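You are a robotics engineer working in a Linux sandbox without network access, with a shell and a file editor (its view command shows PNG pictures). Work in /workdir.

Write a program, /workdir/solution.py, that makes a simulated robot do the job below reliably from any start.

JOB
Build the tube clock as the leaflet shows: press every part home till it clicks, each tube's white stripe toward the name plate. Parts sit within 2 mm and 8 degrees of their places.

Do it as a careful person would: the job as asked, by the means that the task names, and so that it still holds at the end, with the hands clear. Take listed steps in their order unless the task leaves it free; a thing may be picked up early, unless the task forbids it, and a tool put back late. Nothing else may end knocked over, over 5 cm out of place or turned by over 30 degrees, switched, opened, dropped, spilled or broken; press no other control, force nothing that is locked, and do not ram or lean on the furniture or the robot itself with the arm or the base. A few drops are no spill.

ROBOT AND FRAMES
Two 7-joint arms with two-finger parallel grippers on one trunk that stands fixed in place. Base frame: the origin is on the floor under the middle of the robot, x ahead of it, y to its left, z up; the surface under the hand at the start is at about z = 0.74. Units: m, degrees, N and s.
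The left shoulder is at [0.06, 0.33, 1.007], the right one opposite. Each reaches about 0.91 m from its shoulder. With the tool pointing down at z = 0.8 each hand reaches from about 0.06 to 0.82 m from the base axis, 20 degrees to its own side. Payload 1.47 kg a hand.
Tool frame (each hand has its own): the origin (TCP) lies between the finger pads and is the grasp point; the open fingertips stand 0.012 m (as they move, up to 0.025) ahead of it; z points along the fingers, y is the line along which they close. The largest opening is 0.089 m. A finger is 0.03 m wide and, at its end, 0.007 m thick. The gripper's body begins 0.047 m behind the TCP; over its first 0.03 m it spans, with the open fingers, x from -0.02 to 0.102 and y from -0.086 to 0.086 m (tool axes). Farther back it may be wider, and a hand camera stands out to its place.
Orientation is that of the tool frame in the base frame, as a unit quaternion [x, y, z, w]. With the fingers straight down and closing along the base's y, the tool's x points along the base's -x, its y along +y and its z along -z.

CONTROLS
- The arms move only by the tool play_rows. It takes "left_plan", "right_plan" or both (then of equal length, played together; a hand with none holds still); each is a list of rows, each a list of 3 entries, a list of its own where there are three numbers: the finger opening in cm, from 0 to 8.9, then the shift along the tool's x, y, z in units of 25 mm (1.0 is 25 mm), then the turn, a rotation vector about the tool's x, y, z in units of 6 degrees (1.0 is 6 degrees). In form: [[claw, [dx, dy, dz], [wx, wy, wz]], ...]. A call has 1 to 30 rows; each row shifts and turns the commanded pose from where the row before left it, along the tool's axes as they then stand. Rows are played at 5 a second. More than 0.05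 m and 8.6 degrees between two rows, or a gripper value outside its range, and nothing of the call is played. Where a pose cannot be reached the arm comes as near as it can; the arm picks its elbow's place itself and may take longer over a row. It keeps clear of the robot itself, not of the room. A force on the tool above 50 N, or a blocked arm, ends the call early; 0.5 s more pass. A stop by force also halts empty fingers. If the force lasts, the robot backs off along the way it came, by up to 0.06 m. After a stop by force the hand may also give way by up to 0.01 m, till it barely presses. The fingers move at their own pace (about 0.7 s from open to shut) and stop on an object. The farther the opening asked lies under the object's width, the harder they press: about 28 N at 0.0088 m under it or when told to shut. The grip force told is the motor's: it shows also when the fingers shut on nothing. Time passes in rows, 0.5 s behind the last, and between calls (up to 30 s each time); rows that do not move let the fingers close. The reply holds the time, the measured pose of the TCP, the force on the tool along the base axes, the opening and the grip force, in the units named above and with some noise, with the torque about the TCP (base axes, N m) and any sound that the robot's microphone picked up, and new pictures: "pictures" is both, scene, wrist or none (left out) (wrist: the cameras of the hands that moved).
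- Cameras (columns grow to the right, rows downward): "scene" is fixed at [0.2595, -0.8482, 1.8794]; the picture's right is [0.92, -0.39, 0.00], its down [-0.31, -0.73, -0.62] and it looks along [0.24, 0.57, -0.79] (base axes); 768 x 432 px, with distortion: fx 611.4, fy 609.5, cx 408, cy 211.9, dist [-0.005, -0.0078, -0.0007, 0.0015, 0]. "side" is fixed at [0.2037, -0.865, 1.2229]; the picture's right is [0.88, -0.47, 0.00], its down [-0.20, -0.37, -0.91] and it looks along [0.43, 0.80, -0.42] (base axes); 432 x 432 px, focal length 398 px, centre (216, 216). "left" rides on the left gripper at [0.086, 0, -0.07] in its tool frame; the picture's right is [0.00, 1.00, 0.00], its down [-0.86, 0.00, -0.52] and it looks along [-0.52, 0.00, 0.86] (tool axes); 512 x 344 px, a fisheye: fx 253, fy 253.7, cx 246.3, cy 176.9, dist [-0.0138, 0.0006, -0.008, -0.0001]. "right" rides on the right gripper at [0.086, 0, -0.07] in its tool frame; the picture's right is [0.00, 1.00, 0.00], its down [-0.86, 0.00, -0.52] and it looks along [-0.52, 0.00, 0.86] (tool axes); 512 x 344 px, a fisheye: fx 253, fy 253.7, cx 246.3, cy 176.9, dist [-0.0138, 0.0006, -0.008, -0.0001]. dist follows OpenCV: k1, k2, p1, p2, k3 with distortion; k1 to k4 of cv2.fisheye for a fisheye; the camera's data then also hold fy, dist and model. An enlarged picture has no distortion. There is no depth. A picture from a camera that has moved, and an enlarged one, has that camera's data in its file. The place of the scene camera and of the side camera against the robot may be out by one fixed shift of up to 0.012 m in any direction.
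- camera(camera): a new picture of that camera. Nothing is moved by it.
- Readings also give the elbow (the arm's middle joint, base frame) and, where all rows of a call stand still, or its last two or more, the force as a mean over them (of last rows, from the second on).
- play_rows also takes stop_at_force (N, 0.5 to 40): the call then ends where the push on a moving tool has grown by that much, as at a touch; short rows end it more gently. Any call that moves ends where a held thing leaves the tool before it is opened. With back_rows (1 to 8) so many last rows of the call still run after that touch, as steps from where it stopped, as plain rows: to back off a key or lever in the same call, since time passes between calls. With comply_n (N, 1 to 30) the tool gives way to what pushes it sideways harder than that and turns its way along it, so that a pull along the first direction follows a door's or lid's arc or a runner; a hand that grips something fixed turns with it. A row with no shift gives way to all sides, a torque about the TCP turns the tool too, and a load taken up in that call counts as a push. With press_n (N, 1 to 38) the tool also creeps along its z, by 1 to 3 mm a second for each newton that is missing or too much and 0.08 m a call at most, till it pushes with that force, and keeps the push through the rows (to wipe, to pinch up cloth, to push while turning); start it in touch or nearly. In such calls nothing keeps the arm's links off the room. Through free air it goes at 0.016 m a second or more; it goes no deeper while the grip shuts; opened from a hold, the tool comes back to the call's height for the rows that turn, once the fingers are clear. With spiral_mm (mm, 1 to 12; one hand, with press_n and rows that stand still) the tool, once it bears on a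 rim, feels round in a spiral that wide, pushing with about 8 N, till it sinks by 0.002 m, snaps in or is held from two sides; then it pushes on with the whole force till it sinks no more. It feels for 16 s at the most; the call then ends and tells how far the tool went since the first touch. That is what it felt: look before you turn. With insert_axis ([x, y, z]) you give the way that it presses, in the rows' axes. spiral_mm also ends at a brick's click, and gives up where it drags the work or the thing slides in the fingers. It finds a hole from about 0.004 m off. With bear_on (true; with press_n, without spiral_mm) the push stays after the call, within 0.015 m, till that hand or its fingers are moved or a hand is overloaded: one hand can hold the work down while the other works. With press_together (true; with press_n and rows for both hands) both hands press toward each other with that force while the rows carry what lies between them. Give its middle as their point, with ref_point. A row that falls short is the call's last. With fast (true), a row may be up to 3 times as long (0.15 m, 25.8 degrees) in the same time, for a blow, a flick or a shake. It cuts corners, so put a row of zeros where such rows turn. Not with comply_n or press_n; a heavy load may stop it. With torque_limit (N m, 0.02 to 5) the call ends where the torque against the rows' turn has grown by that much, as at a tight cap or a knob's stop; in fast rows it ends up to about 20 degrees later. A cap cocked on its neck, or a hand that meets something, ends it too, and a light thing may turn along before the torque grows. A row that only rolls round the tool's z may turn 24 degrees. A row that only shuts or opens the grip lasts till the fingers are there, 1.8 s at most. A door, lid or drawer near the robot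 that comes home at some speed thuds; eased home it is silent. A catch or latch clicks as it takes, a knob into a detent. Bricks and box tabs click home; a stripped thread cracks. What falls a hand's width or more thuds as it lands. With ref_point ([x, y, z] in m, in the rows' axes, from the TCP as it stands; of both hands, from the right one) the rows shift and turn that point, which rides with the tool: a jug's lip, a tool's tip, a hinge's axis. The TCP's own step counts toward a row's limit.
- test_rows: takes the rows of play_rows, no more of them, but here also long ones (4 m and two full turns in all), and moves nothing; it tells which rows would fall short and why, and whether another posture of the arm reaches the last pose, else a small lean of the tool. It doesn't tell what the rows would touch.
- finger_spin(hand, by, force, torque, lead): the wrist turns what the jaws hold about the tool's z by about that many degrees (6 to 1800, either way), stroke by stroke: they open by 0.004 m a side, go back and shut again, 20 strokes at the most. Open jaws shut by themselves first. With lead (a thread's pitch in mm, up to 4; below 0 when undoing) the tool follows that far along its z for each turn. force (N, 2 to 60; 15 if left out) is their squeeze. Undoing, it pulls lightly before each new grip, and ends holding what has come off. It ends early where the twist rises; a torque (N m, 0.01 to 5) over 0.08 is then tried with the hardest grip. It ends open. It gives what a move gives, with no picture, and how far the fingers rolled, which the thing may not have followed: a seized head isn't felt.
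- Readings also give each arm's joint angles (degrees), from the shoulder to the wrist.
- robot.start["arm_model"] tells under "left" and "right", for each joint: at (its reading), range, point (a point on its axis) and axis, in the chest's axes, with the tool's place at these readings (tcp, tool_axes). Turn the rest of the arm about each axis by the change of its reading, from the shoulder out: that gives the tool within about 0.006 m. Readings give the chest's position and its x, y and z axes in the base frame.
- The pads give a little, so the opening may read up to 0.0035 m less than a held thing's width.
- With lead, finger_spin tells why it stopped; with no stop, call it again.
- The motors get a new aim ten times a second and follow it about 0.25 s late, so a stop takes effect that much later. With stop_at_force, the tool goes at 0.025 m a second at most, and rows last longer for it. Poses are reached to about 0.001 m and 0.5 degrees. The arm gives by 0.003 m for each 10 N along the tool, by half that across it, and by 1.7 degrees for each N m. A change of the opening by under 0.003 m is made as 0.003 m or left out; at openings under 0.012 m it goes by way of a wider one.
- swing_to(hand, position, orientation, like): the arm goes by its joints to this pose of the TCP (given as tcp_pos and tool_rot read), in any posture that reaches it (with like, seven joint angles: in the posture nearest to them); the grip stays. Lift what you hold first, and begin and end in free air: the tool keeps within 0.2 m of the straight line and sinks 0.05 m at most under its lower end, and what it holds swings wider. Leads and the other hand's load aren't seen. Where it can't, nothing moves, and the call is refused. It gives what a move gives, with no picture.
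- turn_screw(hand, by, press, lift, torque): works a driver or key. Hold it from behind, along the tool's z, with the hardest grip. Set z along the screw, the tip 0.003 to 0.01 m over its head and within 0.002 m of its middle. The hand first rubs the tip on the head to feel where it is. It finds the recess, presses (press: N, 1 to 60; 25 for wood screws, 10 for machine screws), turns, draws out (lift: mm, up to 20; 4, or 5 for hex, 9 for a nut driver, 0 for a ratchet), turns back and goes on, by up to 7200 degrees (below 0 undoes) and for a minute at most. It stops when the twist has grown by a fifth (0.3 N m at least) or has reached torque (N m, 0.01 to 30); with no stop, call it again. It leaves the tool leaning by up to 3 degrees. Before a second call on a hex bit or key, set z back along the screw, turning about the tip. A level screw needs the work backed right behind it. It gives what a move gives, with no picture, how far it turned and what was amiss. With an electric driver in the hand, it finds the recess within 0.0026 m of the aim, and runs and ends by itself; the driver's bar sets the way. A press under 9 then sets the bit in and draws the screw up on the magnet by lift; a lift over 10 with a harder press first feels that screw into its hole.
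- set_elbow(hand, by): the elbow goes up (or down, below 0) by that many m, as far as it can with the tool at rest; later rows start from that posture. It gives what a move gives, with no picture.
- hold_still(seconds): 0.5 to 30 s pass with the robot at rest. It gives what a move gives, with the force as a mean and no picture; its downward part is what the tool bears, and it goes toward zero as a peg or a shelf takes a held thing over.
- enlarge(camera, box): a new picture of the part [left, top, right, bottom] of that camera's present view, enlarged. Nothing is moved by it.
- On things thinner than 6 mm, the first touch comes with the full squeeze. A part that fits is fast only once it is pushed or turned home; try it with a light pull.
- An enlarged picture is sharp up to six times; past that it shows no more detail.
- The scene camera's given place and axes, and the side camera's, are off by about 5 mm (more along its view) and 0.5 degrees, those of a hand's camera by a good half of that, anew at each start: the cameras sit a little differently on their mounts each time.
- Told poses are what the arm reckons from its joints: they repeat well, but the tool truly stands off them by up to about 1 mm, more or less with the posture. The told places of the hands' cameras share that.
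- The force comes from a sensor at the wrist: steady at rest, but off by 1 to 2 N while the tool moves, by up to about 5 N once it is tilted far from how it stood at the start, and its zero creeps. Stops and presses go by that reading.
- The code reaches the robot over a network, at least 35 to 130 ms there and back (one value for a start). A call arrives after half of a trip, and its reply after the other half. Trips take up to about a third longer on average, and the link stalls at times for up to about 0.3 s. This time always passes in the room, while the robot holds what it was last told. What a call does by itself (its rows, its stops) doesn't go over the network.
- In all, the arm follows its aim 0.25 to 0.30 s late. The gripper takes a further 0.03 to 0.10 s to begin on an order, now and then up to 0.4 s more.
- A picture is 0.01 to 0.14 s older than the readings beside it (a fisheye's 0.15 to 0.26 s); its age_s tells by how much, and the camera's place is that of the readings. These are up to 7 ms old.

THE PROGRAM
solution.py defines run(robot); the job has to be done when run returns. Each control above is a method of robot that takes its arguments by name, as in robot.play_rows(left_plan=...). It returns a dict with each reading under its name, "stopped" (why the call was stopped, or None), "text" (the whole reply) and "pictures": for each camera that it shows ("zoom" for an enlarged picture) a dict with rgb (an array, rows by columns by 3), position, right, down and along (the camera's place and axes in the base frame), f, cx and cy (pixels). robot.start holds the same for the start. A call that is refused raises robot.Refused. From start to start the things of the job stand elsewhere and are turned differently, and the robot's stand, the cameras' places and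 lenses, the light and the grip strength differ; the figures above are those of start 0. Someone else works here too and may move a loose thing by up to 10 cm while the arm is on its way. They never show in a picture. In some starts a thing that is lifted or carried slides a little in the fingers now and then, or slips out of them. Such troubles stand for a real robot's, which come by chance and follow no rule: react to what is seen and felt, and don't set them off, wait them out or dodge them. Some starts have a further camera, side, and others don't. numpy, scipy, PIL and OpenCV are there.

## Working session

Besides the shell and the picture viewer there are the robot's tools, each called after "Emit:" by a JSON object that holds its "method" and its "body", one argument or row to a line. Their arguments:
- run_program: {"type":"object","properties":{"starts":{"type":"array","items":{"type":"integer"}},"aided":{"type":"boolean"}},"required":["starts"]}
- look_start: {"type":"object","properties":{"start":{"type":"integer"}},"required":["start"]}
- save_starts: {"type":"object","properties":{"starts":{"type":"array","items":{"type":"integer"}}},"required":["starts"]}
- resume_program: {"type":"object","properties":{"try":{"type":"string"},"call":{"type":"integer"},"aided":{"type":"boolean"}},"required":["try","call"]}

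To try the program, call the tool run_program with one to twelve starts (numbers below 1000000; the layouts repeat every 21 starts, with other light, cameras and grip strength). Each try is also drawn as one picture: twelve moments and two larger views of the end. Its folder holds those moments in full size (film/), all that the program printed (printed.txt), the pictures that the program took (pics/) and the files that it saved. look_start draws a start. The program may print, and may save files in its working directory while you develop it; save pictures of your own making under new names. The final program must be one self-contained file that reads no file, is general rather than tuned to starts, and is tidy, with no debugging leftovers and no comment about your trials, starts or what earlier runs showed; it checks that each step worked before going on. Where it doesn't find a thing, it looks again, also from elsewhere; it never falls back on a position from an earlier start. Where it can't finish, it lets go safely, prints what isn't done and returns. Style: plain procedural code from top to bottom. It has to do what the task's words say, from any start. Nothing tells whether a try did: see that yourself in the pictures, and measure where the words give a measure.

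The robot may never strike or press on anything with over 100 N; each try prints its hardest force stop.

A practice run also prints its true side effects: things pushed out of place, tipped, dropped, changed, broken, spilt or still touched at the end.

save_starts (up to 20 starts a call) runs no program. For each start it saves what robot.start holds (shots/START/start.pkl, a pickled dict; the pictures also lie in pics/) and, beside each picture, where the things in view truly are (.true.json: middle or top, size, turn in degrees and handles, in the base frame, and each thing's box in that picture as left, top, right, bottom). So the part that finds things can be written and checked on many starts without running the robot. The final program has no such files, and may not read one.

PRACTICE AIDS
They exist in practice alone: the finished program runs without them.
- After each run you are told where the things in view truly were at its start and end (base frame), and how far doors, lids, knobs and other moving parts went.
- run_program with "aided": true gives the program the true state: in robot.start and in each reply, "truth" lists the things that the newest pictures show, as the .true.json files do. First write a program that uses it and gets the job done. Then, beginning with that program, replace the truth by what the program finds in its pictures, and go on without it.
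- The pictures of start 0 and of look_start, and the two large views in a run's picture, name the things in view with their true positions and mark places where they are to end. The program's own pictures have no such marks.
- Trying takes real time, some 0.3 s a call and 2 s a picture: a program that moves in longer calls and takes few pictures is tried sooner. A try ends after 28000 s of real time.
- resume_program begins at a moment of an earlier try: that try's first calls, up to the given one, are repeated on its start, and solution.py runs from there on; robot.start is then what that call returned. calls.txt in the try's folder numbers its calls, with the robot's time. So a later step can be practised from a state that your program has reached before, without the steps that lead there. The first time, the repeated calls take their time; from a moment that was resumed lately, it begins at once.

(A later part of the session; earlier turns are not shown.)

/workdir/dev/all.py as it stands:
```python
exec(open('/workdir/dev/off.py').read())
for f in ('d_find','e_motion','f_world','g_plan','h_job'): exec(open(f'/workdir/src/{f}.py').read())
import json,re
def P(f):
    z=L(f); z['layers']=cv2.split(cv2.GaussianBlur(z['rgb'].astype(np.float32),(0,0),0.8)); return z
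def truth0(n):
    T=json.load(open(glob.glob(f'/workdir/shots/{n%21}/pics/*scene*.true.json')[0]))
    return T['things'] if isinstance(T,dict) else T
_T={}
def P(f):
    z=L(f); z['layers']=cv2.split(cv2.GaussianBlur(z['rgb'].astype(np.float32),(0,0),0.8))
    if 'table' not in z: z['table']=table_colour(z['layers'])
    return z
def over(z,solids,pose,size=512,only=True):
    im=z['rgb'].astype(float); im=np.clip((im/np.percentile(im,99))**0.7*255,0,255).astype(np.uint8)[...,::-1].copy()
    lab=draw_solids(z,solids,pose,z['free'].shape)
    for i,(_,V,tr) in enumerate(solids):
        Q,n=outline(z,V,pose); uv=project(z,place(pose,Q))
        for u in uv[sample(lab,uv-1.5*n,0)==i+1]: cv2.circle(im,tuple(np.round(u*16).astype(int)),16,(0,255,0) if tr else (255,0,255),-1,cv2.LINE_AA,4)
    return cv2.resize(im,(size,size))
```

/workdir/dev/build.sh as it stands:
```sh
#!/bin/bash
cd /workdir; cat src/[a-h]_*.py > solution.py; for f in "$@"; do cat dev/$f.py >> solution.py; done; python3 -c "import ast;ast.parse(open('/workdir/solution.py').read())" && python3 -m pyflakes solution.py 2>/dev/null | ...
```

```bash
cd /workdir; grep -n "PLAN hood" runs/042_start165/log.txt runs/042_start162/log.txt | cut -c1-170; grep -n "#18[89]\|#16[56]" runs/042_start165/log.txt | cut -c1-120; dev/build.sh; grep -nE "truth|pickle|open\(|import " solution.py; head -30 solution.py
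```

```text
runs/042_start165/log.txt:200:1140.3  PLAN hood right slant 0 w40 seat grasp [ 0.    0.   28.89] 0.2s
runs/042_start165/log.txt:222:1256.6  PLAN hood right slant 0 w40 seat grasp [ 0.    0.   28.89] 0.2s
runs/042_start165/log.txt:246:1402.5  PLAN hood right slant 5 w40 hand over [ 0.46 -0.27] tilt 0 grasp [-39.26   0.    -0.88] 1.1s
runs/042_start165/log.txt:256:1492.8  PLAN hood right slant 0 w40 seat grasp [-0.   -0.   28.89] 0.2s
runs/042_start165/log.txt:279:1628.0  PLAN hood left slant 0 w40 hand over [ 0.46 -0.3 ] tilt 0 grasp [50.   -0.    0.11] 0.9s
runs/042_start165/log.txt:292:1724.7  PLAN hood right slant 10 w40 upright [ 0.46 -0.3 ] tilt 0 grasp [-6.36  0.   30.73] 0.4s
runs/042_start165/log.txt:304:1770.8  PLAN hood right slant 5 w40 seat grasp [-7.76  0.   29.62] 0.2s
runs/042_start165/log.txt:327:1901.1  PLAN hood left slant 15 w40 hand over [ 0.49 -0.45] tilt 0 grasp [-45.16  -0.    -2.71] 1.0s
runs/042_start165/log.txt:339:1994.2  PLAN hood right slant 0 w40 seat grasp [ 0.    0.   28.89] 0.2s
runs/042_start162/log.txt:192:1119.6  PLAN hood right slant 0 w40 seat grasp [ 0.    0.   28.89] 0.2s
runs/042_start162/log.txt:224:1278.8  PLAN hood right slant 0 w40 seat grasp [ 0.    0.   28.89] 0.2s
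runs/042_start162/log.txt:248:1424.0  PLAN hood right slant 0 w40 hand over [0.46 0.11] tilt 0 grasp [-50.    -0.     0.11] 0.7s
runs/042_start162/log.txt:258:1506.4  PLAN hood left slant 0 w40 seat grasp [-0.   -0.   28.89] 0.2s
runs/042_start162/log.txt:281:1648.1  PLAN hood left slant 10 w40 hand over [0.46 0.12] tilt 0 grasp [56.28  0.   -2.23] 0.5s
runs/042_start162/log.txt:291:1735.4  PLAN hood right slant 5 w40 seat grasp [ 7.76  0.   29.62] 0.2s
245:1402.5   ident 1.35 #165 [ 375.82 -506.55  740.  ] yaw 174 tilt 0
247:1414.9   match 1.42 #166 [ 377.82 -506.55  766.3 ] yaw 174 tilt 180
248:1414.9   fit 0.78 #166 [-0.34 -0.16 -0.    0.   -0.   -0.01] 
249:1414.9   fit 0.74 #166 [ 1.05 -0.35 -0.   -0.   -0.   -0.01] 
278:1628.0   ident 1.22 #188 [ 456.07 -266.69  740.  ] yaw 60 tilt 0
280:1644.1   match 1.06 #189 [ 456.47 -266.69  766.3 ] yaw 58 tilt 180
281:1644.1   fit 0.87 #189 [0.34 0.65 0.   0.   0.   0.35] 
282:1644.1   fit 0.87 #189 [0.14 0.31 0.   0.   0.   0.35] 
1577 solution.py
7:from functools import cache
8:from itertools import islice, product
10:import cv2
11:import numpy as np
12:from scipy.ndimage import map_coordinates
13:from scipy.spatial import ConvexHull
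14:from scipy.spatial.transform import Rotation
"""Build the tube clock: four modules, the hood, two knobs, two lamps and six tubes, in the leaflet's order.

The hand cameras survey the table and measure the plinth. Each part is then found, measured from near by, taken,
carried to its seat and pressed in till it clicks. Whatever goes wrong is a setback: the hands put down what
they hold, the table is surveyed afresh and the work goes on from the part that is next.
"""
from functools import cache
from itertools import islice, product

import cv2
import numpy as np
from scipy.ndimage import map_coordinates
from scipy.spatial import ConvexHull
from scipy.spatial.transform import Rotation

MM = 0.001
TABLE_Z = 0.74
HANDS = ("left", "right")
OTHER = {"left": "right", "right": "left"}
X, Y, Z = np.eye(3)
RANDOM = np.random.default_rng(0)


# ---------------------------------------------------------------- poses

def shift(x=0.0, y=0.0, z=0.0):
    """A pose (4 x 4) that only translates."""
    pose = np.eye(4)
    pose[:3, 3] = x, y, z
    return pose
```

```bash
cd /workdir; cp solution.py dev/solution_043.py; cp -r src dev/src_043
```

```text
(no output)
```

Emit:
{"method": "run_program", "body": {
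  "starts": [166,167,168,169,170,171,172,173,174,175,176,177]
}}

```text
start 166: the program ran to its end; ended at 1813 s after 1130 calls; force stops 0; side effects: none; picture: runs/043_start166/film.png
truly, at the start (base frame, m): clock plinth middle [0.562, -0.102, 0.76], turned 85.0 degrees; logic module middle [0.769, 0.232, 0.748], turned -67.0 degrees; timer module middle [0.447, 0.231, 0.748], turned -155.0 degrees; power module middle [0.444, 0.09, 0.75], turned -110.0 degrees; buzzer module middle [0.603, 0.209, 0.749], turned -129.0 degrees; smoked hood middle [0.743, -0.224, 0.753], turned -86.0 degrees; brass knob middle [0.424, -0.229, 0.748], turned 145.0 degrees; brass knob middle [0.788, -0.345, 0.748], turned 128.0 degrees; dot lamp middle [0.743, 0.055, 0.762], turned 101.0 degrees; dot lamp middle [0.512, -0.321, 0.762], turned -40.0 degrees; glow tube middle [0.606, 0.259, 0.771], turned -120.0 degrees; glow tube middle [0.662, -0.147, 0.771], turned 75.0 degrees; glow tube middle [0.705, 0.034, 0.771], turned 127.0 degrees; glow tube middle [0.493, -0.484, 0.771], turned -100.0 degrees; glow tube middle [0.493, -0.272, 0.771], turned -112.0 degrees; glow tube middle [0.901, -0.343, 0.771], turned 31.0 degrees
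truly, at the end (base frame, m): clock plinth middle [0.56, -0.102, 0.76], turned 85.0 degrees; logic module middle [0.53, -0.154, 0.772], turned 84.0 degrees; timer module middle [0.534, -0.11, 0.772], turned 85.0 degrees; power module middle [0.537, -0.07, 0.773], turned 85.0 degrees; buzzer module middle [0.54, -0.034, 0.772], turned 85.0 degrees; smoked hood middle [0.534, -0.1, 0.777], turned -95.0 degrees; brass knob middle [0.544, 0.008, 0.777], turned -149.0 degrees; brass knob middle [0.525, -0.208, 0.777], turned 57.0 degrees; dot lamp middle [0.583, -0.148, 0.786], turned 140.0 degrees; dot lamp middle [0.591, -0.062, 0.786], turned -96.0 degrees; glow tube middle [0.586, -0.12, 0.795], turned 84.0 degrees; glow tube middle [0.578, -0.205, 0.795], turned 85.0 degrees; glow tube middle [0.581, -0.175, 0.795], turned 85.0 degrees; glow tube middle [0.589, -0.09, 0.795], turned 85.0 degrees; glow tube middle [0.596, -0.004, 0.795], turned 84.0 degrees; glow tube middle [0.594, -0.034, 0.795], turned 84.0 degrees
Setback: the logic has slid too far in the fingers to be pressed
Setback: the fingers met something at the hood
Setback: the lamp did not click in
Setback: the lamp slipped
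The clock is built.

start 167: the program ran to its end; ended at 926 s after 603 calls; force stops 0; side effects: none; picture: runs/043_start167/film.png
truly, at the start (base frame, m): clock plinth middle [0.449, -0.077, 0.76], turned -22.0 degrees; logic module middle [0.415, 0.065, 0.748], turned -161.0 degrees; timer module middle [0.607, 0.383, 0.748], turned -141.0 degrees; power module middle [0.772, 0.214, 0.75], turned -87.0 degrees; buzzer module middle [0.647, 0.04, 0.749], turned 105.0 degrees; smoked hood middle [0.515, -0.385, 0.753], turned 58.0 degrees; brass knob middle [0.635, -0.1, 0.748], turned -29.0 degrees; brass knob middle [0.554, -0.244, 0.748], turned 80.0 degrees; dot lamp middle [0.764, 0.379, 0.762], turned -93.0 degrees; dot lamp middle [0.732, -0.207, 0.762], turned -158.0 degrees; glow tube middle [0.595, 0.197, 0.771], turned 78.0 degrees; glow tube middle [0.487, 0.332, 0.771], turned 148.0 degrees; glow tube middle [0.589, 0.102, 0.771], turned 12.0 degrees; glow tube middle [0.665, -0.147, 0.771], turned -23.0 degrees; glow tube middle [0.742, -0.423, 0.771], turned 141.0 degrees; glow tube middle [0.729, -0.155, 0.771], turned 54.0 degrees
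truly, at the end (base frame, m): clock plinth middle [0.447, -0.078, 0.76], turned -22.0 degrees; logic module middle [0.407, -0.034, 0.772], turned -23.0 degrees; timer module middle [0.448, -0.05, 0.772], turned -22.0 degrees; power module middle [0.485, -0.066, 0.773], turned -22.0 degrees; buzzer module middle [0.518, -0.079, 0.772], turned -22.0 degrees; smoked hood middle [0.457, -0.054, 0.777], turned -22.0 degrees; brass knob middle [0.357, -0.013, 0.777], turned -33.0 degrees; brass knob middle [0.557, -0.095, 0.777], turned -174.0 degrees; dot lamp middle [0.397, -0.087, 0.786], turned 138.0 degrees; dot lamp middle [0.477, -0.12, 0.786], turned 120.0 degrees; glow tube middle [0.344, -0.065, 0.795], turned -21.0 degrees; glow tube middle [0.423, -0.098, 0.795], turned -23.0 degrees; glow tube middle [0.371, -0.076, 0.795], turned -22.0 degrees; glow tube middle [0.451, -0.109, 0.795], turned -22.0 degrees; glow tube middle [0.531, -0.142, 0.795], turned -21.0 degrees; glow tube middle [0.503, -0.13, 0.795], turned -23.0 degrees
The clock is built.

start 168: the program ran to its end; ended at 1034 s after 639 calls; force stops 0; side effects: none; picture: runs/043_start168/film.png
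truly, at the start (base frame, m): clock plinth middle [0.509, -0.105, 0.76], turned 171.0 degrees; logic module middle [0.586, 0.33, 0.748], turned 147.0 degrees; timer module middle [0.495, 0.333, 0.748], turned -121.0 degrees; power module middle [0.576, 0.217, 0.75], turned 42.0 degrees; buzzer module middle [0.646, 0.057, 0.749], turned -125.0 degrees; smoked hood middle [0.537, -0.404, 0.753], turned 123.0 degrees; brass knob middle [0.805, 0.215, 0.748], turned 93.0 degrees; brass knob middle [0.577, 0.026, 0.748], turned -66.0 degrees; dot lamp middle [0.751, 0.018, 0.762], turned 46.0 degrees; dot lamp middle [0.695, -0.495, 0.762], turned 112.0 degrees; glow tube middle [0.747, 0.193, 0.771], turned 167.0 degrees; glow tube middle [0.6, 0.157, 0.771], turned 21.0 degrees; glow tube middle [0.724, -0.157, 0.771], turned 3.0 degrees; glow tube middle [0.777, -0.327, 0.771], turned -5.0 degrees; glow tube middle [0.748, -0.27, 0.771], turned -137.0 degrees; glow tube middle [0.602, -0.228, 0.771], turned 122.0 degrees
truly, at the end (base frame, m): clock plinth middle [0.507, -0.106, 0.76], turned 172.0 degrees; logic module middle [0.557, -0.14, 0.772], turned 172.0 degrees; timer module middle [0.513, -0.133, 0.772], turned 172.0 degrees; power module middle [0.474, -0.128, 0.773], turned 171.0 degrees; buzzer module middle [0.438, -0.122, 0.772], turned 172.0 degrees; smoked hood middle [0.504, -0.132, 0.777], turned 172.0 degrees; brass knob middle [0.397, -0.116, 0.777], turned -88.0 degrees; brass knob middle [0.61, -0.147, 0.777], turned -111.0 degrees; dot lamp middle [0.554, -0.086, 0.786], turned 101.0 degrees; dot lamp middle [0.469, -0.073, 0.786], turned -36.0 degrees; glow tube middle [0.581, -0.09, 0.795], turned 171.0 degrees; glow tube middle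 [0.611, -0.094, 0.795], turned 172.0 degrees; glow tube middle [0.526, -0.082, 0.795], turned 171.0 degrees; glow tube middle [0.496, -0.077, 0.795], turned 170.0 degrees; glow tube middle [0.411, -0.065, 0.795], turned 171.0 degrees; glow tube middle [0.441, -0.069, 0.795], turned 171.0 degrees
The clock is built.

start 169: the program ran to its end; ended at 1469 s after 894 calls; force stops 0; side effects: none; picture: runs/043_start169/film.png
truly, at the start (base frame, m): clock plinth middle [0.589, 0.07, 0.76], turned -90.0 degrees; logic module middle [0.433, 0.082, 0.748], turned -71.0 degrees; timer module middle [0.733, 0.32, 0.748], turned 169.0 degrees; power module middle [0.457, 0.366, 0.75], turned -165.0 degrees; buzzer module middle [0.714, 0.003, 0.749], turned -158.0 degrees; smoked hood middle [0.441, -0.257, 0.753], turned 139.0 degrees; brass knob middle [0.556, -0.101, 0.748], turned 19.0 degrees; brass knob middle [0.693, 0.152, 0.748], turned -120.0 degrees; dot lamp middle [0.59, 0.362, 0.762], turned -50.0 degrees; dot lamp middle [0.716, 0.045, 0.762], turned -144.0 degrees; glow tube middle [0.519, 0.54, 0.771], turned -16.0 degrees; glow tube middle [0.595, 0.458, 0.771], turned -106.0 degrees; glow tube middle [0.513, 0.607, 0.771], turned 57.0 degrees; glow tube middle [0.69, -0.071, 0.771], turned 138.0 degrees; glow tube middle [0.577, -0.255, 0.771], turned 72.0 degrees; glow tube middle [0.456, 0.007, 0.771], turned 159.0 degrees
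truly, at the end (base frame, m): clock plinth middle [0.588, 0.07, 0.76], turned -90.0 degrees; logic module middle [0.614, 0.124, 0.772], turned -90.0 degrees; timer module middle [0.614, 0.08, 0.772], turned -90.0 degrees; power module middle [0.614, 0.04, 0.773], turned -90.0 degrees; buzzer module middle [0.614, 0.004, 0.772], turned -90.0 degrees; smoked hood middle [0.614, 0.07, 0.777], turned -90.0 degrees; brass knob middle [0.614, -0.038, 0.777], turned 14.0 degrees; brass knob middle [0.615, 0.178, 0.777], turned 161.0 degrees; dot lamp middle [0.561, 0.027, 0.786], turned -117.0 degrees; dot lamp middle [0.561, 0.113, 0.786], turned 68.0 degrees; glow tube middle [0.561, -0.001, 0.795], turned -90.0 degrees; glow tube middle [0.561, 0.085, 0.795], turned -90.0 degrees; glow tube middle [0.561, 0.055, 0.795], turned -92.0 degrees; glow tube middle [0.561, -0.031, 0.795], turned -87.0 degrees; glow tube middle [0.562, 0.141, 0.795], turned -89.0 degrees; glow tube middle [0.562, 0.171, 0.795], turned -91.0 degrees
Setback: the buzzer did not click in
The clock is built.

start 170: the program ran to its end; ended at 1237 s after 760 calls; force stops 0; side effects: none; picture: runs/043_start170/film.png
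truly, at the start (base frame, m): clock plinth middle [0.589, 0.02, 0.76], turned -90.0 degrees; logic module middle [0.74, 0.01, 0.748], turned -53.0 degrees; timer module middle [0.698, 0.17, 0.748], turned -158.0 degrees; power module middle [0.791, 0.119, 0.75], turned -92.0 degrees; buzzer module middle [0.748, 0.231, 0.749], turned -156.0 degrees; smoked hood middle [0.485, -0.424, 0.753], turned -164.0 degrees; brass knob middle [0.617, 0.222, 0.748], turned 59.0 degrees; brass knob middle [0.747, 0.159, 0.748], turned 86.0 degrees; dot lamp middle [0.453, 0.217, 0.762], turned -75.0 degrees; dot lamp middle [0.698, -0.081, 0.762], turned 13.0 degrees; glow tube middle [0.635, 0.43, 0.771], turned 142.0 degrees; glow tube middle [0.715, 0.097, 0.771], turned -167.0 degrees; glow tube middle [0.473, -0.015, 0.771], turned -140.0 degrees; glow tube middle [0.76, -0.263, 0.771], turned -102.0 degrees; glow tube middle [0.741, -0.142, 0.771], turned -52.0 degrees; glow tube middle [0.579, -0.18, 0.771], turned 101.0 degrees
truly, at the end (base frame, m): clock plinth middle [0.589, 0.02, 0.76], turned -90.0 degrees; logic module middle [0.615, 0.074, 0.772], turned -90.0 degrees; timer module middle [0.615, 0.03, 0.772], turned -90.0 degrees; power module middle [0.615, -0.01, 0.773], turned -90.0 degrees; buzzer module middle [0.615, -0.046, 0.772], turned -90.0 degrees; smoked hood middle [0.615, 0.02, 0.777], turned 90.0 degrees; brass knob middle [0.614, 0.128, 0.777], turned 146.0 degrees; brass knob middle [0.615, -0.088, 0.777], turned -12.0 degrees; dot lamp middle [0.562, -0.023, 0.786], turned 141.0 degrees; dot lamp middle [0.562, 0.063, 0.786], turned -58.0 degrees; glow tube middle [0.562, 0.091, 0.795], turned -90.0 degrees; glow tube middle [0.561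, 0.121, 0.795], turned -90.0 degrees; glow tube middle [0.562, -0.051, 0.795], turned -90.0 degrees; glow tube middle [0.562, -0.081, 0.795], turned -90.0 degrees; glow tube middle [0.562, 0.005, 0.795], turned -93.0 degrees; glow tube middle [0.562, 0.035, 0.795], turned -89.0 degrees
Setback: the fingers did not get the buzzer
The clock is built.

start 171: the program ran to its end; ended at 982 s after 611 calls; force stops 0; side effects: none; picture: runs/043_start171/film.png
truly, at the start (base frame, m): clock plinth middle [0.464, 0.061, 0.76], turned -125.0 degrees; logic module middle [0.623, 0.422, 0.748], turned 106.0 degrees; timer module middle [0.474, 0.383, 0.748], turned 118.0 degrees; power module middle [0.443, 0.269, 0.75], turned -169.0 degrees; buzzer module middle [0.488, 0.329, 0.749], turned -84.0 degrees; smoked hood middle [0.505, -0.244, 0.753], turned 151.0 degrees; brass knob middle [0.801, 0.314, 0.748], turned -5.0 degrees; brass knob middle [0.663, -0.11, 0.748], turned 58.0 degrees; dot lamp middle [0.722, -0.016, 0.762], turned 143.0 degrees; dot lamp middle [0.6, -0.338, 0.762], turned -160.0 degrees; glow tube middle [0.673, 0.144, 0.771], turned -161.0 degrees; glow tube middle [0.735, 0.295, 0.771], turned -27.0 degrees; glow tube middle [0.59, 0.287, 0.771], turned -48.0 degrees; glow tube middle [0.65, 0.03, 0.771], turned 125.0 degrees; glow tube middle [0.656, -0.025, 0.771], turned 108.0 degrees; glow tube middle [0.77, -0.254, 0.771], turned 24.0 degrees
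truly, at the end (base frame, m): clock plinth middle [0.463, 0.061, 0.76], turned -125.0 degrees; logic module middle [0.515, 0.091, 0.772], turned -125.0 degrees; timer module middle [0.49, 0.055, 0.772], turned -125.0 degrees; power module middle [0.468, 0.022, 0.773], turned -125.0 degrees; buzzer module middle [0.447, -0.008, 0.773], turned -125.0 degrees; smoked hood middle [0.485, 0.046, 0.777], turned 55.0 degrees; brass knob middle [0.546, 0.135, 0.777], turned 70.0 degrees; brass knob middle [0.423, -0.043, 0.777], turned -116.0 degrees; dot lamp middle [0.466, 0.112, 0.786], turned -107.0 degrees; dot lamp middle [0.417, 0.041, 0.786], turned 83.0 degrees; glow tube middle [0.433, 0.064, 0.795], turned -125.0 degrees; glow tube middle [0.384, -0.007, 0.795], turned -124.0 degrees; glow tube middle [0.401, 0.018, 0.795], turned -122.0 degrees; glow tube middle [0.45, 0.089, 0.795], turned -125.0 degrees; glow tube middle [0.481, 0.135, 0.795], turned -123.0 degrees; glow tube middle [0.499, 0.16, 0.795], turned -124.0 degrees
The clock is built.

start 172: the program ran to its end; ended at 1061 s after 694 calls; force stops 0; side effects: none; picture: runs/043_start172/film.png
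truly, at the start (base frame, m): clock plinth middle [0.586, -0.039, 0.76], turned -88.0 degrees; logic module middle [0.792, 0.238, 0.748], turned -89.0 degrees; timer module middle [0.579, 0.181, 0.748], turned -141.0 degrees; power module middle [0.688, -0.025, 0.75], turned 130.0 degrees; buzzer module middle [0.438, 0.154, 0.749], turned -39.0 degrees; smoked hood middle [0.555, -0.412, 0.753], turned -97.0 degrees; brass knob middle [0.716, -0.146, 0.748], turned -140.0 degrees; brass knob middle [0.443, 0.045, 0.748], turned -39.0 degrees; dot lamp middle [0.716, 0.054, 0.762], turned -85.0 degrees; dot lamp middle [0.674, -0.092, 0.762], turned 72.0 degrees; glow tube middle [0.506, 0.309, 0.771], turned 10.0 degrees; glow tube middle [0.454, 0.343, 0.771], turned 65.0 degrees; glow tube middle [0.615, 0.25, 0.771], turned -151.0 degrees; glow tube middle [0.739, 0.012, 0.771], turned 32.0 degrees; glow tube middle [0.516, -0.213, 0.771], turned -110.0 degrees; glow tube middle [0.447, -0.101, 0.771], turned 106.0 degrees
truly, at the end (base frame, m): clock plinth middle [0.585, -0.04, 0.76], turned -88.0 degrees; logic module middle [0.609, 0.015, 0.772], turned -87.0 degrees; timer module middle [0.611, -0.029, 0.772], turned -87.0 degrees; power module middle [0.612, -0.069, 0.773], turned -88.0 degrees; buzzer module middle [0.614, -0.105, 0.773], turned -88.0 degrees; smoked hood middle [0.611, -0.039, 0.777], turned 92.0 degrees; brass knob middle [0.615, -0.147, 0.777], turned -175.0 degrees; brass knob middle [0.607, 0.069, 0.777], turned 47.0 degrees; dot lamp middle [0.56, -0.084, 0.786], turned -165.0 degrees; dot lamp middle [0.556, 0.002, 0.786], turned -119.0 degrees; glow tube middle [0.557, -0.026, 0.795], turned -88.0 degrees; glow tube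 middle [0.561, -0.112, 0.795], turned -85.0 degrees; glow tube middle [0.562, -0.142, 0.795], turned -88.0 degrees; glow tube middle [0.555, 0.03, 0.795], turned -88.0 degrees; glow tube middle [0.559, -0.056, 0.795], turned -88.0 degrees; glow tube middle [0.554, 0.06, 0.795], turned -87.0 degrees
The clock is built.

start 173: the program ran to its end; ended at 1012 s after 651 calls; force stops 0; side effects: none; picture: runs/043_start173/film.png
truly, at the start (base frame, m): clock plinth middle [0.496, 0.044, 0.76], turned -170.0 degrees; logic module middle [0.547, 0.269, 0.748], turned -43.0 degrees; timer module middle [0.531, 0.355, 0.748], turned 49.0 degrees; power module middle [0.593, 0.198, 0.75], turned -80.0 degrees; buzzer module middle [0.768, 0.322, 0.749], turned 102.0 degrees; smoked hood middle [0.483, -0.315, 0.753], turned -120.0 degrees; brass knob middle [0.764, 0.188, 0.748], turned -55.0 degrees; brass knob middle [0.666, 0.162, 0.748], turned -160.0 degrees; dot lamp middle [0.668, 0.062, 0.762], turned -58.0 degrees; dot lamp middle [0.797, -0.338, 0.762], turned 123.0 degrees; glow tube middle [0.723, 0.068, 0.771], turned 124.0 degrees; glow tube middle [0.425, 0.222, 0.771], turned -137.0 degrees; glow tube middle [0.764, 0.271, 0.771], turned 21.0 degrees; glow tube middle [0.392, -0.126, 0.771], turned 142.0 degrees; glow tube middle [0.737, -0.175, 0.771], turned -168.0 degrees; glow tube middle [0.625, -0.121, 0.771], turned -111.0 degrees
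truly, at the end (base frame, m): clock plinth middle [0.496, 0.044, 0.76], turned -170.0 degrees; logic module middle [0.553, 0.028, 0.772], turned -170.0 degrees; timer module middle [0.51, 0.021, 0.772], turned -170.0 degrees; power module middle [0.47, 0.014, 0.773], turned -170.0 degrees; buzzer module middle [0.435, 0.008, 0.772], turned -169.0 degrees; smoked hood middle [0.5, 0.019, 0.777], turned 10.0 degrees; brass knob middle [0.393, 0.001, 0.777], turned 175.0 degrees; brass knob middle [0.606, 0.037, 0.777], turned 137.0 degrees; dot lamp middle [0.449, 0.064, 0.786], turned -179.0 degrees; dot lamp middle [0.533, 0.078, 0.786], turned -176.0 degrees; glow tube middle [0.506, 0.074, 0.795], turned -168.0 degrees; glow tube middle [0.561, 0.083, 0.795], turned -170.0 degrees; glow tube middle [0.392, 0.054, 0.795], turned -171.0 degrees; glow tube middle [0.591, 0.088, 0.795], turned -171.0 degrees; glow tube middle [0.476, 0.069, 0.795], turned -170.0 degrees; glow tube middle [0.421, 0.059, 0.795], turned -171.0 degrees
The clock is built.

start 174: the program ran to its end; ended at 1059 s after 686 calls; force stops 0; side effects: none; picture: runs/043_start174/film.png
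truly, at the start (base frame, m): clock plinth middle [0.547, 0.084, 0.76], turned -81.0 degrees; logic module middle [0.714, 0.057, 0.748], turned 57.0 degrees; timer module middle [0.41, 0.168, 0.748], turned -139.0 degrees; power module middle [0.632, 0.551, 0.75], turned 4.0 degrees; buzzer module middle [0.519, 0.315, 0.749], turned -142.0 degrees; smoked hood middle [0.517, -0.201, 0.753], turned -152.0 degrees; brass knob middle [0.708, -0.005, 0.748], turned 97.0 degrees; brass knob middle [0.807, -0.226, 0.748], turned -85.0 degrees; dot lamp middle [0.41, 0.285, 0.762], turned -70.0 degrees; dot lamp middle [0.679, 0.137, 0.762], turned -170.0 degrees; glow tube middle [0.805, 0.329, 0.771], turned -59.0 degrees; glow tube middle [0.629, 0.481, 0.771], turned 1.0 degrees; glow tube middle [0.756, 0.225, 0.771], turned 104.0 degrees; glow tube middle [0.485, -0.095, 0.771], turned -92.0 degrees; glow tube middle [0.763, -0.199, 0.771], turned 44.0 degrees; glow tube middle [0.682, -0.075, 0.771], turned 76.0 degrees
truly, at the end (base frame, m): clock plinth middle [0.546, 0.084, 0.76], turned -81.0 degrees; logic module middle [0.563, 0.141, 0.772], turned -81.0 degrees; timer module middle [0.57, 0.098, 0.772], turned -80.0 degrees; power module middle [0.576, 0.058, 0.773], turned -81.0 degrees; buzzer module middle [0.582, 0.023, 0.772], turned -81.0 degrees; smoked hood middle [0.571, 0.088, 0.777], turned -81.0 degrees; brass knob middle [0.554, 0.195, 0.777], turned 143.0 degrees; brass knob middle [0.589, -0.019, 0.777], turned -144.0 degrees; dot lamp middle [0.526, 0.037, 0.786], turned -136.0 degrees; dot lamp middle [0.512, 0.122, 0.786], turned 99.0 degrees; glow tube middle [0.521, 0.065, 0.795], turned -81.0 degrees; glow tube middle [0.508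, 0.15, 0.795], turned -81.0 degrees; glow tube middle [0.503, 0.179, 0.795], turned -81.0 degrees; glow tube middle [0.535, -0.02, 0.795], turned -82.0 degrees; glow tube middle [0.517, 0.095, 0.795], turned -82.0 degrees; glow tube middle [0.53, 0.01, 0.795], turned -81.0 degrees
The clock is built.

start 175: the program ran to its end; ended at 1080 s after 711 calls; force stops 0; side effects: none; picture: runs/043_start175/film.png
truly, at the start (base frame, m): clock plinth middle [0.46, -0.014, 0.76], turned 15.0 degrees; logic module middle [0.462, 0.22, 0.748], turned 63.0 degrees; timer module middle [0.783, 0.263, 0.748], turned -90.0 degrees; power module middle [0.43, -0.14, 0.75], turned 141.0 degrees; buzzer module middle [0.607, 0.33, 0.749], turned 46.0 degrees; smoked hood middle [0.708, -0.528, 0.753], turned -16.0 degrees; brass knob middle [0.791, 0.124, 0.748], turned 94.0 degrees; brass knob middle [0.762, 0.043, 0.748], turned 110.0 degrees; dot lamp middle [0.47, 0.287, 0.762], turned -165.0 degrees; dot lamp middle [0.675, -0.215, 0.762], turned 52.0 degrees; glow tube middle [0.525, 0.164, 0.771], turned -65.0 degrees; glow tube middle [0.691, -0.018, 0.771], turned 61.0 degrees; glow tube middle [0.779, 0.347, 0.771], turned 65.0 degrees; glow tube middle [0.475, -0.236, 0.771], turned 94.0 degrees; glow tube middle [0.597, -0.166, 0.771], turned 32.0 degrees; glow tube middle [0.554, -0.413, 0.771], turned 13.0 degrees
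truly, at the end (base frame, m): clock plinth middle [0.459, -0.015, 0.76], turned 15.0 degrees; logic module middle [0.4, -0.004, 0.772], turned 15.0 degrees; timer module middle [0.443, 0.007, 0.772], turned 15.0 degrees; power module middle [0.481, 0.018, 0.773], turned 15.0 degrees; buzzer module middle [0.516, 0.027, 0.772], turned 16.0 degrees; smoked hood middle [0.452, 0.01, 0.777], turned -165.0 degrees; brass knob middle [0.348, -0.018, 0.777], turned -98.0 degrees; brass knob middle [0.557, 0.038, 0.777], turned 120.0 degrees; dot lamp middle [0.508, -0.03, 0.786], turned -158.0 degrees; dot lamp middle [0.425, -0.052, 0.786], turned 75.0 degrees; glow tube middle [0.564, -0.015, 0.795], turned 17.0 degrees; glow tube middle [0.481, -0.037, 0.795], turned 13.0 degrees; glow tube middle [0.535, -0.023, 0.795], turned 16.0 degrees; glow tube middle [0.398, -0.06, 0.795], turned 16.0 degrees; glow tube middle [0.452, -0.045, 0.795], turned 15.0 degrees; glow tube middle [0.369, -0.067, 0.795], turned 15.0 degrees
The clock is built.

start 176: the program ran to its end; ended at 1113 s after 698 calls; force stops 0; side effects: none; picture: runs/043_start176/film.png
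truly, at the start (base frame, m): clock plinth middle [0.624, 0.019, 0.76], turned -90.0 degrees; logic module middle [0.742, 0.296, 0.748], turned 32.0 degrees; timer module middle [0.662, 0.523, 0.748], turned -53.0 degrees; power module middle [0.443, 0.027, 0.75], turned 141.0 degrees; buzzer module middle [0.525, 0.372, 0.749], turned -140.0 degrees; smoked hood middle [0.533, -0.379, 0.753], turned -146.0 degrees; brass knob middle [0.537, 0.217, 0.748], turned 169.0 degrees; brass knob middle [0.722, 0.137, 0.748], turned -81.0 degrees; dot lamp middle [0.702, 0.179, 0.762], turned 28.0 degrees; dot lamp middle [0.427, -0.226, 0.762], turned -144.0 degrees; glow tube middle [0.747, -0.073, 0.771], turned 115.0 degrees; glow tube middle [0.596, 0.213, 0.771], turned -150.0 degrees; glow tube middle [0.744, 0.418, 0.771], turned -78.0 degrees; glow tube middle [0.844, -0.254, 0.771], turned 124.0 degrees; glow tube middle [0.503, -0.102, 0.771], turned 101.0 degrees; glow tube middle [0.621, -0.17, 0.771], turned 3.0 degrees
truly, at the end (base frame, m): clock plinth middle [0.624, 0.019, 0.76], turned -90.0 degrees; logic module middle [0.65, 0.074, 0.772], turned -90.0 degrees; timer module middle [0.65, 0.03, 0.772], turned -89.0 degrees; power module middle [0.65, -0.01, 0.773], turned -90.0 degrees; buzzer module middle [0.651, -0.046, 0.772], turned -89.0 degrees; smoked hood middle [0.65, 0.02, 0.777], turned -90.0 degrees; brass knob middle [0.651, -0.088, 0.777], turned -74.0 degrees; brass knob middle [0.649, 0.128, 0.777], turned 26.0 degrees; dot lamp middle [0.597, 0.062, 0.786], turned -65.0 degrees; dot lamp middle [0.597, -0.024, 0.786], turned 112.0 degrees; glow tube middle [0.597, 0.034, 0.795], turned -89.0 degrees; glow tube middle [0.597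, 0.09, 0.795], turned -89.0 degrees; glow tube middle [0.596, 0.12, 0.795], turned -90.0 degrees; glow tube middle [0.597, 0.004, 0.795], turned -90.0 degrees; glow tube middle [0.598, -0.052, 0.795], turned -89.0 degrees; glow tube middle [0.598, -0.082, 0.795], turned -90.0 degrees
The clock is built.

start 177: the program ran to its end; ended at 976 s after 636 calls; force stops 0; side effects: none; picture: runs/043_start177/film.png
truly, at the start (base frame, m): clock plinth middle [0.517, 0.03, 0.76], turned 157.0 degrees; logic module middle [0.64, 0.455, 0.748], turned -3.0 degrees; timer module middle [0.714, 0.514, 0.748], turned -159.0 degrees; power module middle [0.506, 0.176, 0.75], turned 13.0 degrees; buzzer module middle [0.579, 0.472, 0.749], turned 11.0 degrees; smoked hood middle [0.456, -0.188, 0.753], turned 1.0 degrees; brass knob middle [0.695, 0.134, 0.748], turned -56.0 degrees; brass knob middle [0.794, -0.243, 0.748], turned -126.0 degrees; dot lamp middle [0.674, 0.238, 0.762], turned 21.0 degrees; dot lamp middle [0.727, -0.001, 0.762], turned -179.0 degrees; glow tube middle [0.55, 0.559, 0.771], turned -175.0 degrees; glow tube middle [0.626, 0.34, 0.771], turned 102.0 degrees; glow tube middle [0.609, 0.213, 0.771], turned 48.0 degrees; glow tube middle [0.77, -0.036, 0.771], turned 164.0 degrees; glow tube middle [0.569, -0.113, 0.771], turned 127.0 degrees; glow tube middle [0.654, -0.242, 0.771], turned 10.0 degrees
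truly, at the end (base frame, m): clock plinth middle [0.517, 0.03, 0.76], turned 157.0 degrees; logic module middle [0.557, -0.014, 0.772], turned 157.0 degrees; timer module middle [0.516, 0.002, 0.772], turned 157.0 degrees; power module middle [0.479, 0.018, 0.773], turned 157.0 degrees; buzzer module middle [0.446, 0.032, 0.773], turned 158.0 degrees; smoked hood middle [0.507, 0.006, 0.777], turned 157.0 degrees; brass knob middle [0.607, -0.035, 0.777], turned -66.0 degrees; brass knob middle [0.407, 0.048, 0.777], turned 22.0 degrees; dot lamp middle [0.488, 0.072, 0.786], turned -162.0 degrees; dot lamp middle [0.567, 0.039, 0.786], turned -107.0 degrees; glow tube middle [0.462, 0.082, 0.795], turned 157.0 degrees; glow tube middle [0.513, 0.061, 0.795], turned 158.0 degrees; glow tube middle [0.434, 0.094, 0.795], turned 156.0 degrees; glow tube middle [0.593, 0.028, 0.795], turned 157.0 degrees; glow tube middle [0.621, 0.016, 0.795], turned 157.0 degrees; glow tube middle [0.541, 0.049, 0.795], turned 157.0 degrees
The clock is built.
```

```bash
cd /workdir; ls runs/043_start166; cat dev/q9.py | head -30; tail -3 runs/043_start166/calls.txt | cut -c1-300; head -c 1500 runs/043_start166/calls.txt
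```

```text
calls.txt
film
film.png
pics
printed.txt
solution.py
exec(open('/workdir/dev/all.py').read())
import sys
KIND={'clock plinth':'plinth','logic module':'logic','timer module':'timer','power module':'power','buzzer module':'buzzer','smoked hood':'hood','brass knob':'knob','dot lamp':'lamp','glow tube':'tube'}
S={}; I={}
for d in sorted(glob.glob('/workdir/runs/%s_start*'%sys.argv[1])):
    n=int(d.split('start')[1])
    try: T=truth0(n)
    except Exception: continue
    seen=set(); lines=open(d+'/log.txt').read().split('\n')
    for i,l in enumerate(lines):
        m=re.match(r'\s*[\d.]+\s+search (\w+) (.*)',l)
        if m and m[1] not in seen:
            seen.add(m[1]); F=[tuple(map(float,f)) for f in re.findall(r'(-?[\d.]+)\((-?[\d.]+),(-?[\d.]+)',m[2])]
            for t in T:
                if KIND.get(t['name'])==m[1]:
                    c=[f[0] for f in F if np.hypot(f[1]-t['centre'][0],f[2]-t['centre'][1])<0.03]
                    S.setdefault(m[1],[]).append((max(c) if c else -9,n))
        if ' PLAN ' in l:
            k=l.split()[2]; p=[x for x in lines[max(0,i-3):i] if 'ident' in x]
            if p: I.setdefault(k,[]).append((float(p[-1].split()[2]),n))
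for k,v in S.items(): print(k,'median %.2f'%np.median([x[0] for x in v]),sorted(v)[:5],'| close',sorted(I.get(k,[]))[:4])
1128 1809.9 s play_rows
1129 1810.9 s play_rows
1130 1813.3 s swing_to
1 1.0 s play_rows
2 5.0 s swing_to
3 7.4 s swing_to
4 8.5 s hold_still
5 8.6 s camera
6 10.4 s swing_to
7 11.5 s hold_still
8 11.6 s camera
9 13.5 s swing_to
10 14.6 s hold_still
11 14.7 s camera
12 16.4 s swing_to
13 17.4 s hold_still
14 17.5 s camera
15 19.7 s swing_to
16 20.8 s hold_still
17 20.9 s camera
18 21.9 s play_rows
19 23.6 s swing_to
20 25.4 s swing_to
21 26.5 s hold_still
22 26.6 s camera
23 28.6 s swing_to
24 29.7 s hold_still
25 29.8 s camera
26 31.7 s swing_to
27 32.8 s hold_still
28 32.8 s camera
29 34.5 s swing_to
30 35.6 s hold_still
31 35.7 s camera
32 37.8 s swing_to
33 38.9 s hold_still
34 39.0 s camera
35 44.4 s swing_to
36 45.2 s play_rows
37 46.3 s hold_still
38 46.3 s enlarge
39 47.3 s play_rows
40 50.5 s swing_to
41 51.7 s play_rows
42 52.8 s hold_still
43 52.9 s enlarge
44 54.1 s play_rows
45 57.1 s swing_to
46 58.1 s play_rows
47 59.2 s hold_still
48 59.3 s enlarge
49 60.9 s play_rows
50 64.0 s swing_to
51 67.9 s swing_to
52 69.4 s play_rows
53 70.5 s hold_still
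54 70.6 s enlarge
55 71.4 s play_rows
56 75.3 s swing_to
57 76.5 s play_rows
58 77.6 s hold_still
59 77.7 s enlarge
60 79.0 s play_rows
61 82.1 s swing_to
62 83.1 s play_rows
63 84.2 s hold_still
64 84.2 s enlarge
65 107.5 s play_rows
66 110.7 s swing_to
67 111.9 s play_rows
68 113.0 s hold_still
69 113.0 s enlarge
70 115.1 s play_rows
71 118.7 s swing_to
72 119.9 s play_rows
73 121.5 s play_rows
74 122.5 s hold_still
75 122.6 s enlarge
76 123.7 s play_rows
77 124.8 s play_rows
78 127.0 s
```

View /workdir/runs/043_start166/film.png

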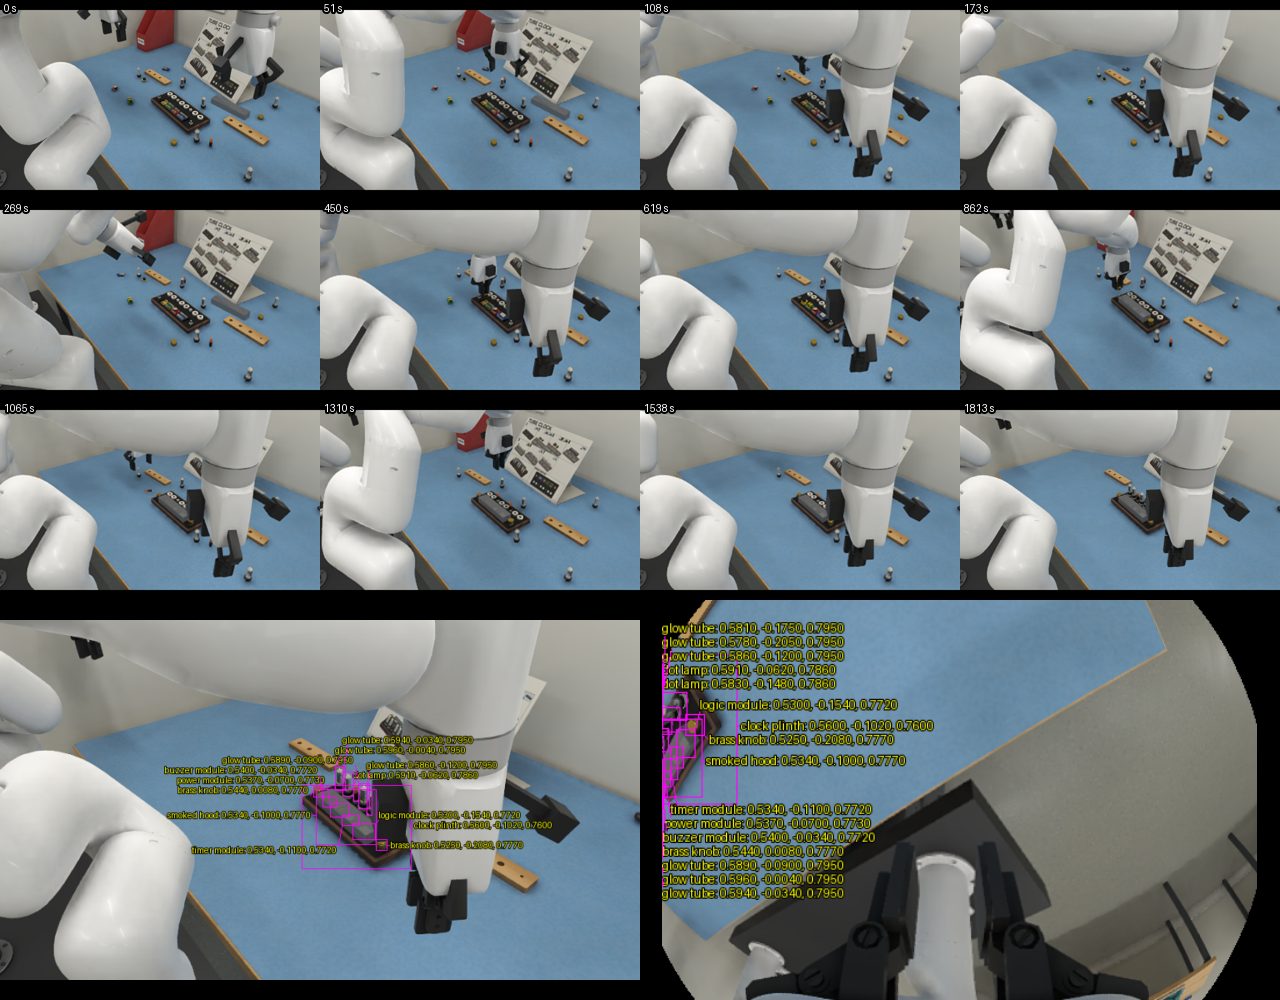

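```bash
cd /workdir; cat > dev/chk.py <<'EOF'
import sys,numpy as np
# one try per line: start; plinth x y yaw; logic, timer, power, buzzer, hood, 2 knobs, 2 lamps, 6 tubes as x y z yaw (mm, degrees)
K=['logic','timer','power','buzzer','hood']+['knob']*2+['lamp']*2+['tube']*6
S={'logic':[(-54,27,772)],'timer':[(-10,27,772)],'power':[(30,27,773)],'buzzer':[(66,27,772)],'hood':[(0,27,777)],'knob':[(-108,27,777),(108,27,777)],'lamp':[(-43,-26,786),(43,-26,786)],'tube':[(x,-26,795) for x in(-101,-71,-15,15,71,101)]}
for l in sys.stdin:
    if not l.strip(): continue
    p=[np.array(x.split(),float) for x in l.split(';')]; n=int(p[0][0]); x,y,a=p[1]; c,s=np.cos(np.radians(a)),np.sin(np.radians(a))
    assert len(p)==17
    used=set(); D=[];A=[];Zs=[]
    for k,q in zip(K,p[2:]):
        u=np.array([c*(q[0]-x)+s*(q[1]-y),-s*(q[0]-x)+c*(q[1]-y)])
        i=np.argmin([np.hypot(*(u-t[:2])) for t in S[k]]); used.add((k,i)); D.append(u-S[k][i][:2]); Zs.append(q[2]-S[k][i][2])
        if k not in('knob','lamp'): m=180 if k=='hood' else 360; A.append(abs((q[3]-a+m/2)%m-m/2))
    D=np.array(D); print(n,'seats filled',len(used),'worst xy %.1f mm (mean offset %s)'%(np.hypot(*(D-[0,-1]).T).max(),np.round(D.mean(0),1)),'worst z',np.abs(Zs).max(),'worst yaw',max(A))
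EOF
python3 dev/chk.py <<'EOF'
166;560 -102 85;530 -154 772 84;534 -110 772 85;537 -70 773 85;540 -34 772 85;534 -100 777 -95;544 8 777 0;525 -208 777 0;583 -148 786 0;591 -62 786 0;586 -120 795 84;578 -205 795 85;581 -175 795 85;589 -90 795 85;596 -4 795 84;594 -34 795 84
167;447 -78 -22;407 -34 772 -23;448 -50 772 -22;485 -66 773 -22;518 -79 772 -22;457 -54 777 -22;357 -13 777 0;557 -95 777 0;397 -87 786 0;477 -120 786 0;344 -65 795 -21;423 -98 795 -23;371 -76 795 -22;451 -109 795 -22;531 -142 795 -21;503 -130 795 -23
168;507 -106 172;557 -140 772 172;513 -133 772 172;474 -128 773 171;438 -122 772 172;504 -132 777 172;397 -116 777 0;610 -147 777 0;554 -86 786 0;469 -73 786 0;581 -90 795 171;611 -94 795 172;526 -82 795 171;496 -77 795 170;411 -65 795 171;441 -69 795 171
169;588 70 -90;614 124 772 -90;614 80 772 -90;614 40 773 -90;614 4 772 -90;614 70 777 -90;614 -38 777 0;615 178 777 0;561 27 786 0;561 113 786 0;561 -1 795 -90;561 85 795 -90;561 55 795 -92;561 -31 795 -87;562 141 795 -89;562 171 795 -91
170;589 20 -90;615 74 772 -90;615 30 772 -90;615 -10 773 -90;615 -46 772 -90;615 20 777 90;614 128 777 0;615 -88 777 0;562 -23 786 0;562 63 786 0;562 91 795 -90;561 121 795 -90;562 -51 795 -90;562 -81 795 -90;562 5 795 -93;562 35 795 -89
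171;463 61 -125;515 91 772 -125;490 55 772 -125;468 22 773 -125;447 -8 773 -125;485 46 777 55;546 135 777 0;423 -43 777 0;466 112 786 0;417 41 786 0;433 64 795 -125;384 -7 795 -124;401 18 795 -122;450 89 795 -125;481 135 795 -123;499 160 795 -124
172;585 -40 -88;609 15 772 -87;611 -29 772 -87;612 -69 773 -88;614 -105 773 -88;611 -39 777 92;615 -147 777 0;607 69 777 0;560 -84 786 0;556 2 786 0;557 -26 795 -88;561 -112 795 -85;562 -142 795 -88;555 30 795 -88;559 -56 795 -88;554 60 795 -87
173;496 44 -170;553 28 772 -170;510 21 772 -170;470 14 773 -170;435 8 772 -169;500 19 777 10;393 1 777 0;606 37 777 0;449 64 786 0;533 78 786 0;506 74 795 -168;561 83 795 -170;392 54 795 -171;591 88 795 -171;476 69 795 -170;421 59 795 -171
174;546 84 -81;563 141 772 -81;570 98 772 -80;576 58 773 -81;582 23 772 -81;571 88 777 -81;554 195 777 0;589 -19 777 0;526 37 786 0;512 122 786 0;521 65 795 -81;508 150 795 -81;503 179 795 -81;535 -20 795 -82;517 95 795 -82;530 10 795 -81
175;459 -15 15;400 -4 772 15;443 7 772 15;481 18 773 15;516 27 772 16;452 10 777 -165;348 -18 777 0;557 38 777 0;508 -30 786 0;425 -52 786 0;564 -15 795 17;481 -37 795 13;535 -23 795 16;398 -60 795 16;452 -45 795 15;369 -67 795 15
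176;624 19 -90;650 74 772 -90;650 30 772 -89;650 -10 773 -90;651 -46 772 -89;650 20 777 -90;651 -88 777 0;649 128 777 0;597 62 786 0;597 -24 786 0;597 34 795 -89;597 90 795 -89;596 120 795 -90;597 4 795 -90;598 -52 795 -89;598 -82 795 -90
177;517 30 157;557 -14 772 157;516 2 772 157;479 18 773 157;446 32 773 158;507 6 777 157;607 -35 777 0;407 48 777 0;488 72 786 0;567 39 786 0;462 82 795 157;513 61 795 158;434 94 795 156;593 28 795 157;621 16 795 157;541 49 795 157
EOF
```

```text
166 seats filled 15 worst xy 1.0 mm (mean offset [-0.3 -1.4]) worst z 0.0 worst yaw 1.0
167 seats filled 15 worst xy 1.2 mm (mean offset [ 0.4 -1.2]) worst z 0.0 worst yaw 1.0
168 seats filled 15 worst xy 1.0 mm (mean offset [-0.3 -0.9]) worst z 0.0 worst yaw 2.0
169 seats filled 15 worst xy 1.0 mm (mean offset [-0.  -0.8]) worst z 0.0 worst yaw 3.0
170 seats filled 15 worst xy 1.0 mm (mean offset [-0.  -1.1]) worst z 0.0 worst yaw 3.0
171 seats filled 15 worst xy 1.3 mm (mean offset [-0.3 -0.7]) worst z 1.0 worst yaw 3.0
172 seats filled 15 worst xy 0.7 mm (mean offset [-0.  -0.9]) worst z 1.0 worst yaw 3.0
173 seats filled 15 worst xy 1.8 mm (mean offset [ 0.3 -1.7]) worst z 0.0 worst yaw 2.0
174 seats filled 15 worst xy 0.8 mm (mean offset [ 0.  -1.3]) worst z 0.0 worst yaw 1.0
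175 seats filled 15 worst xy 0.8 mm (mean offset [ 0.3 -1.2]) worst z 0.0 worst yaw 2.0
176 seats filled 15 worst xy 1.4 mm (mean offset [-0.5 -0.9]) worst z 0.0 worst yaw 1.0
177 seats filled 15 worst xy 1.4 mm (mean offset [ 0.2 -1.2]) worst z 1.0 worst yaw 1.0
```

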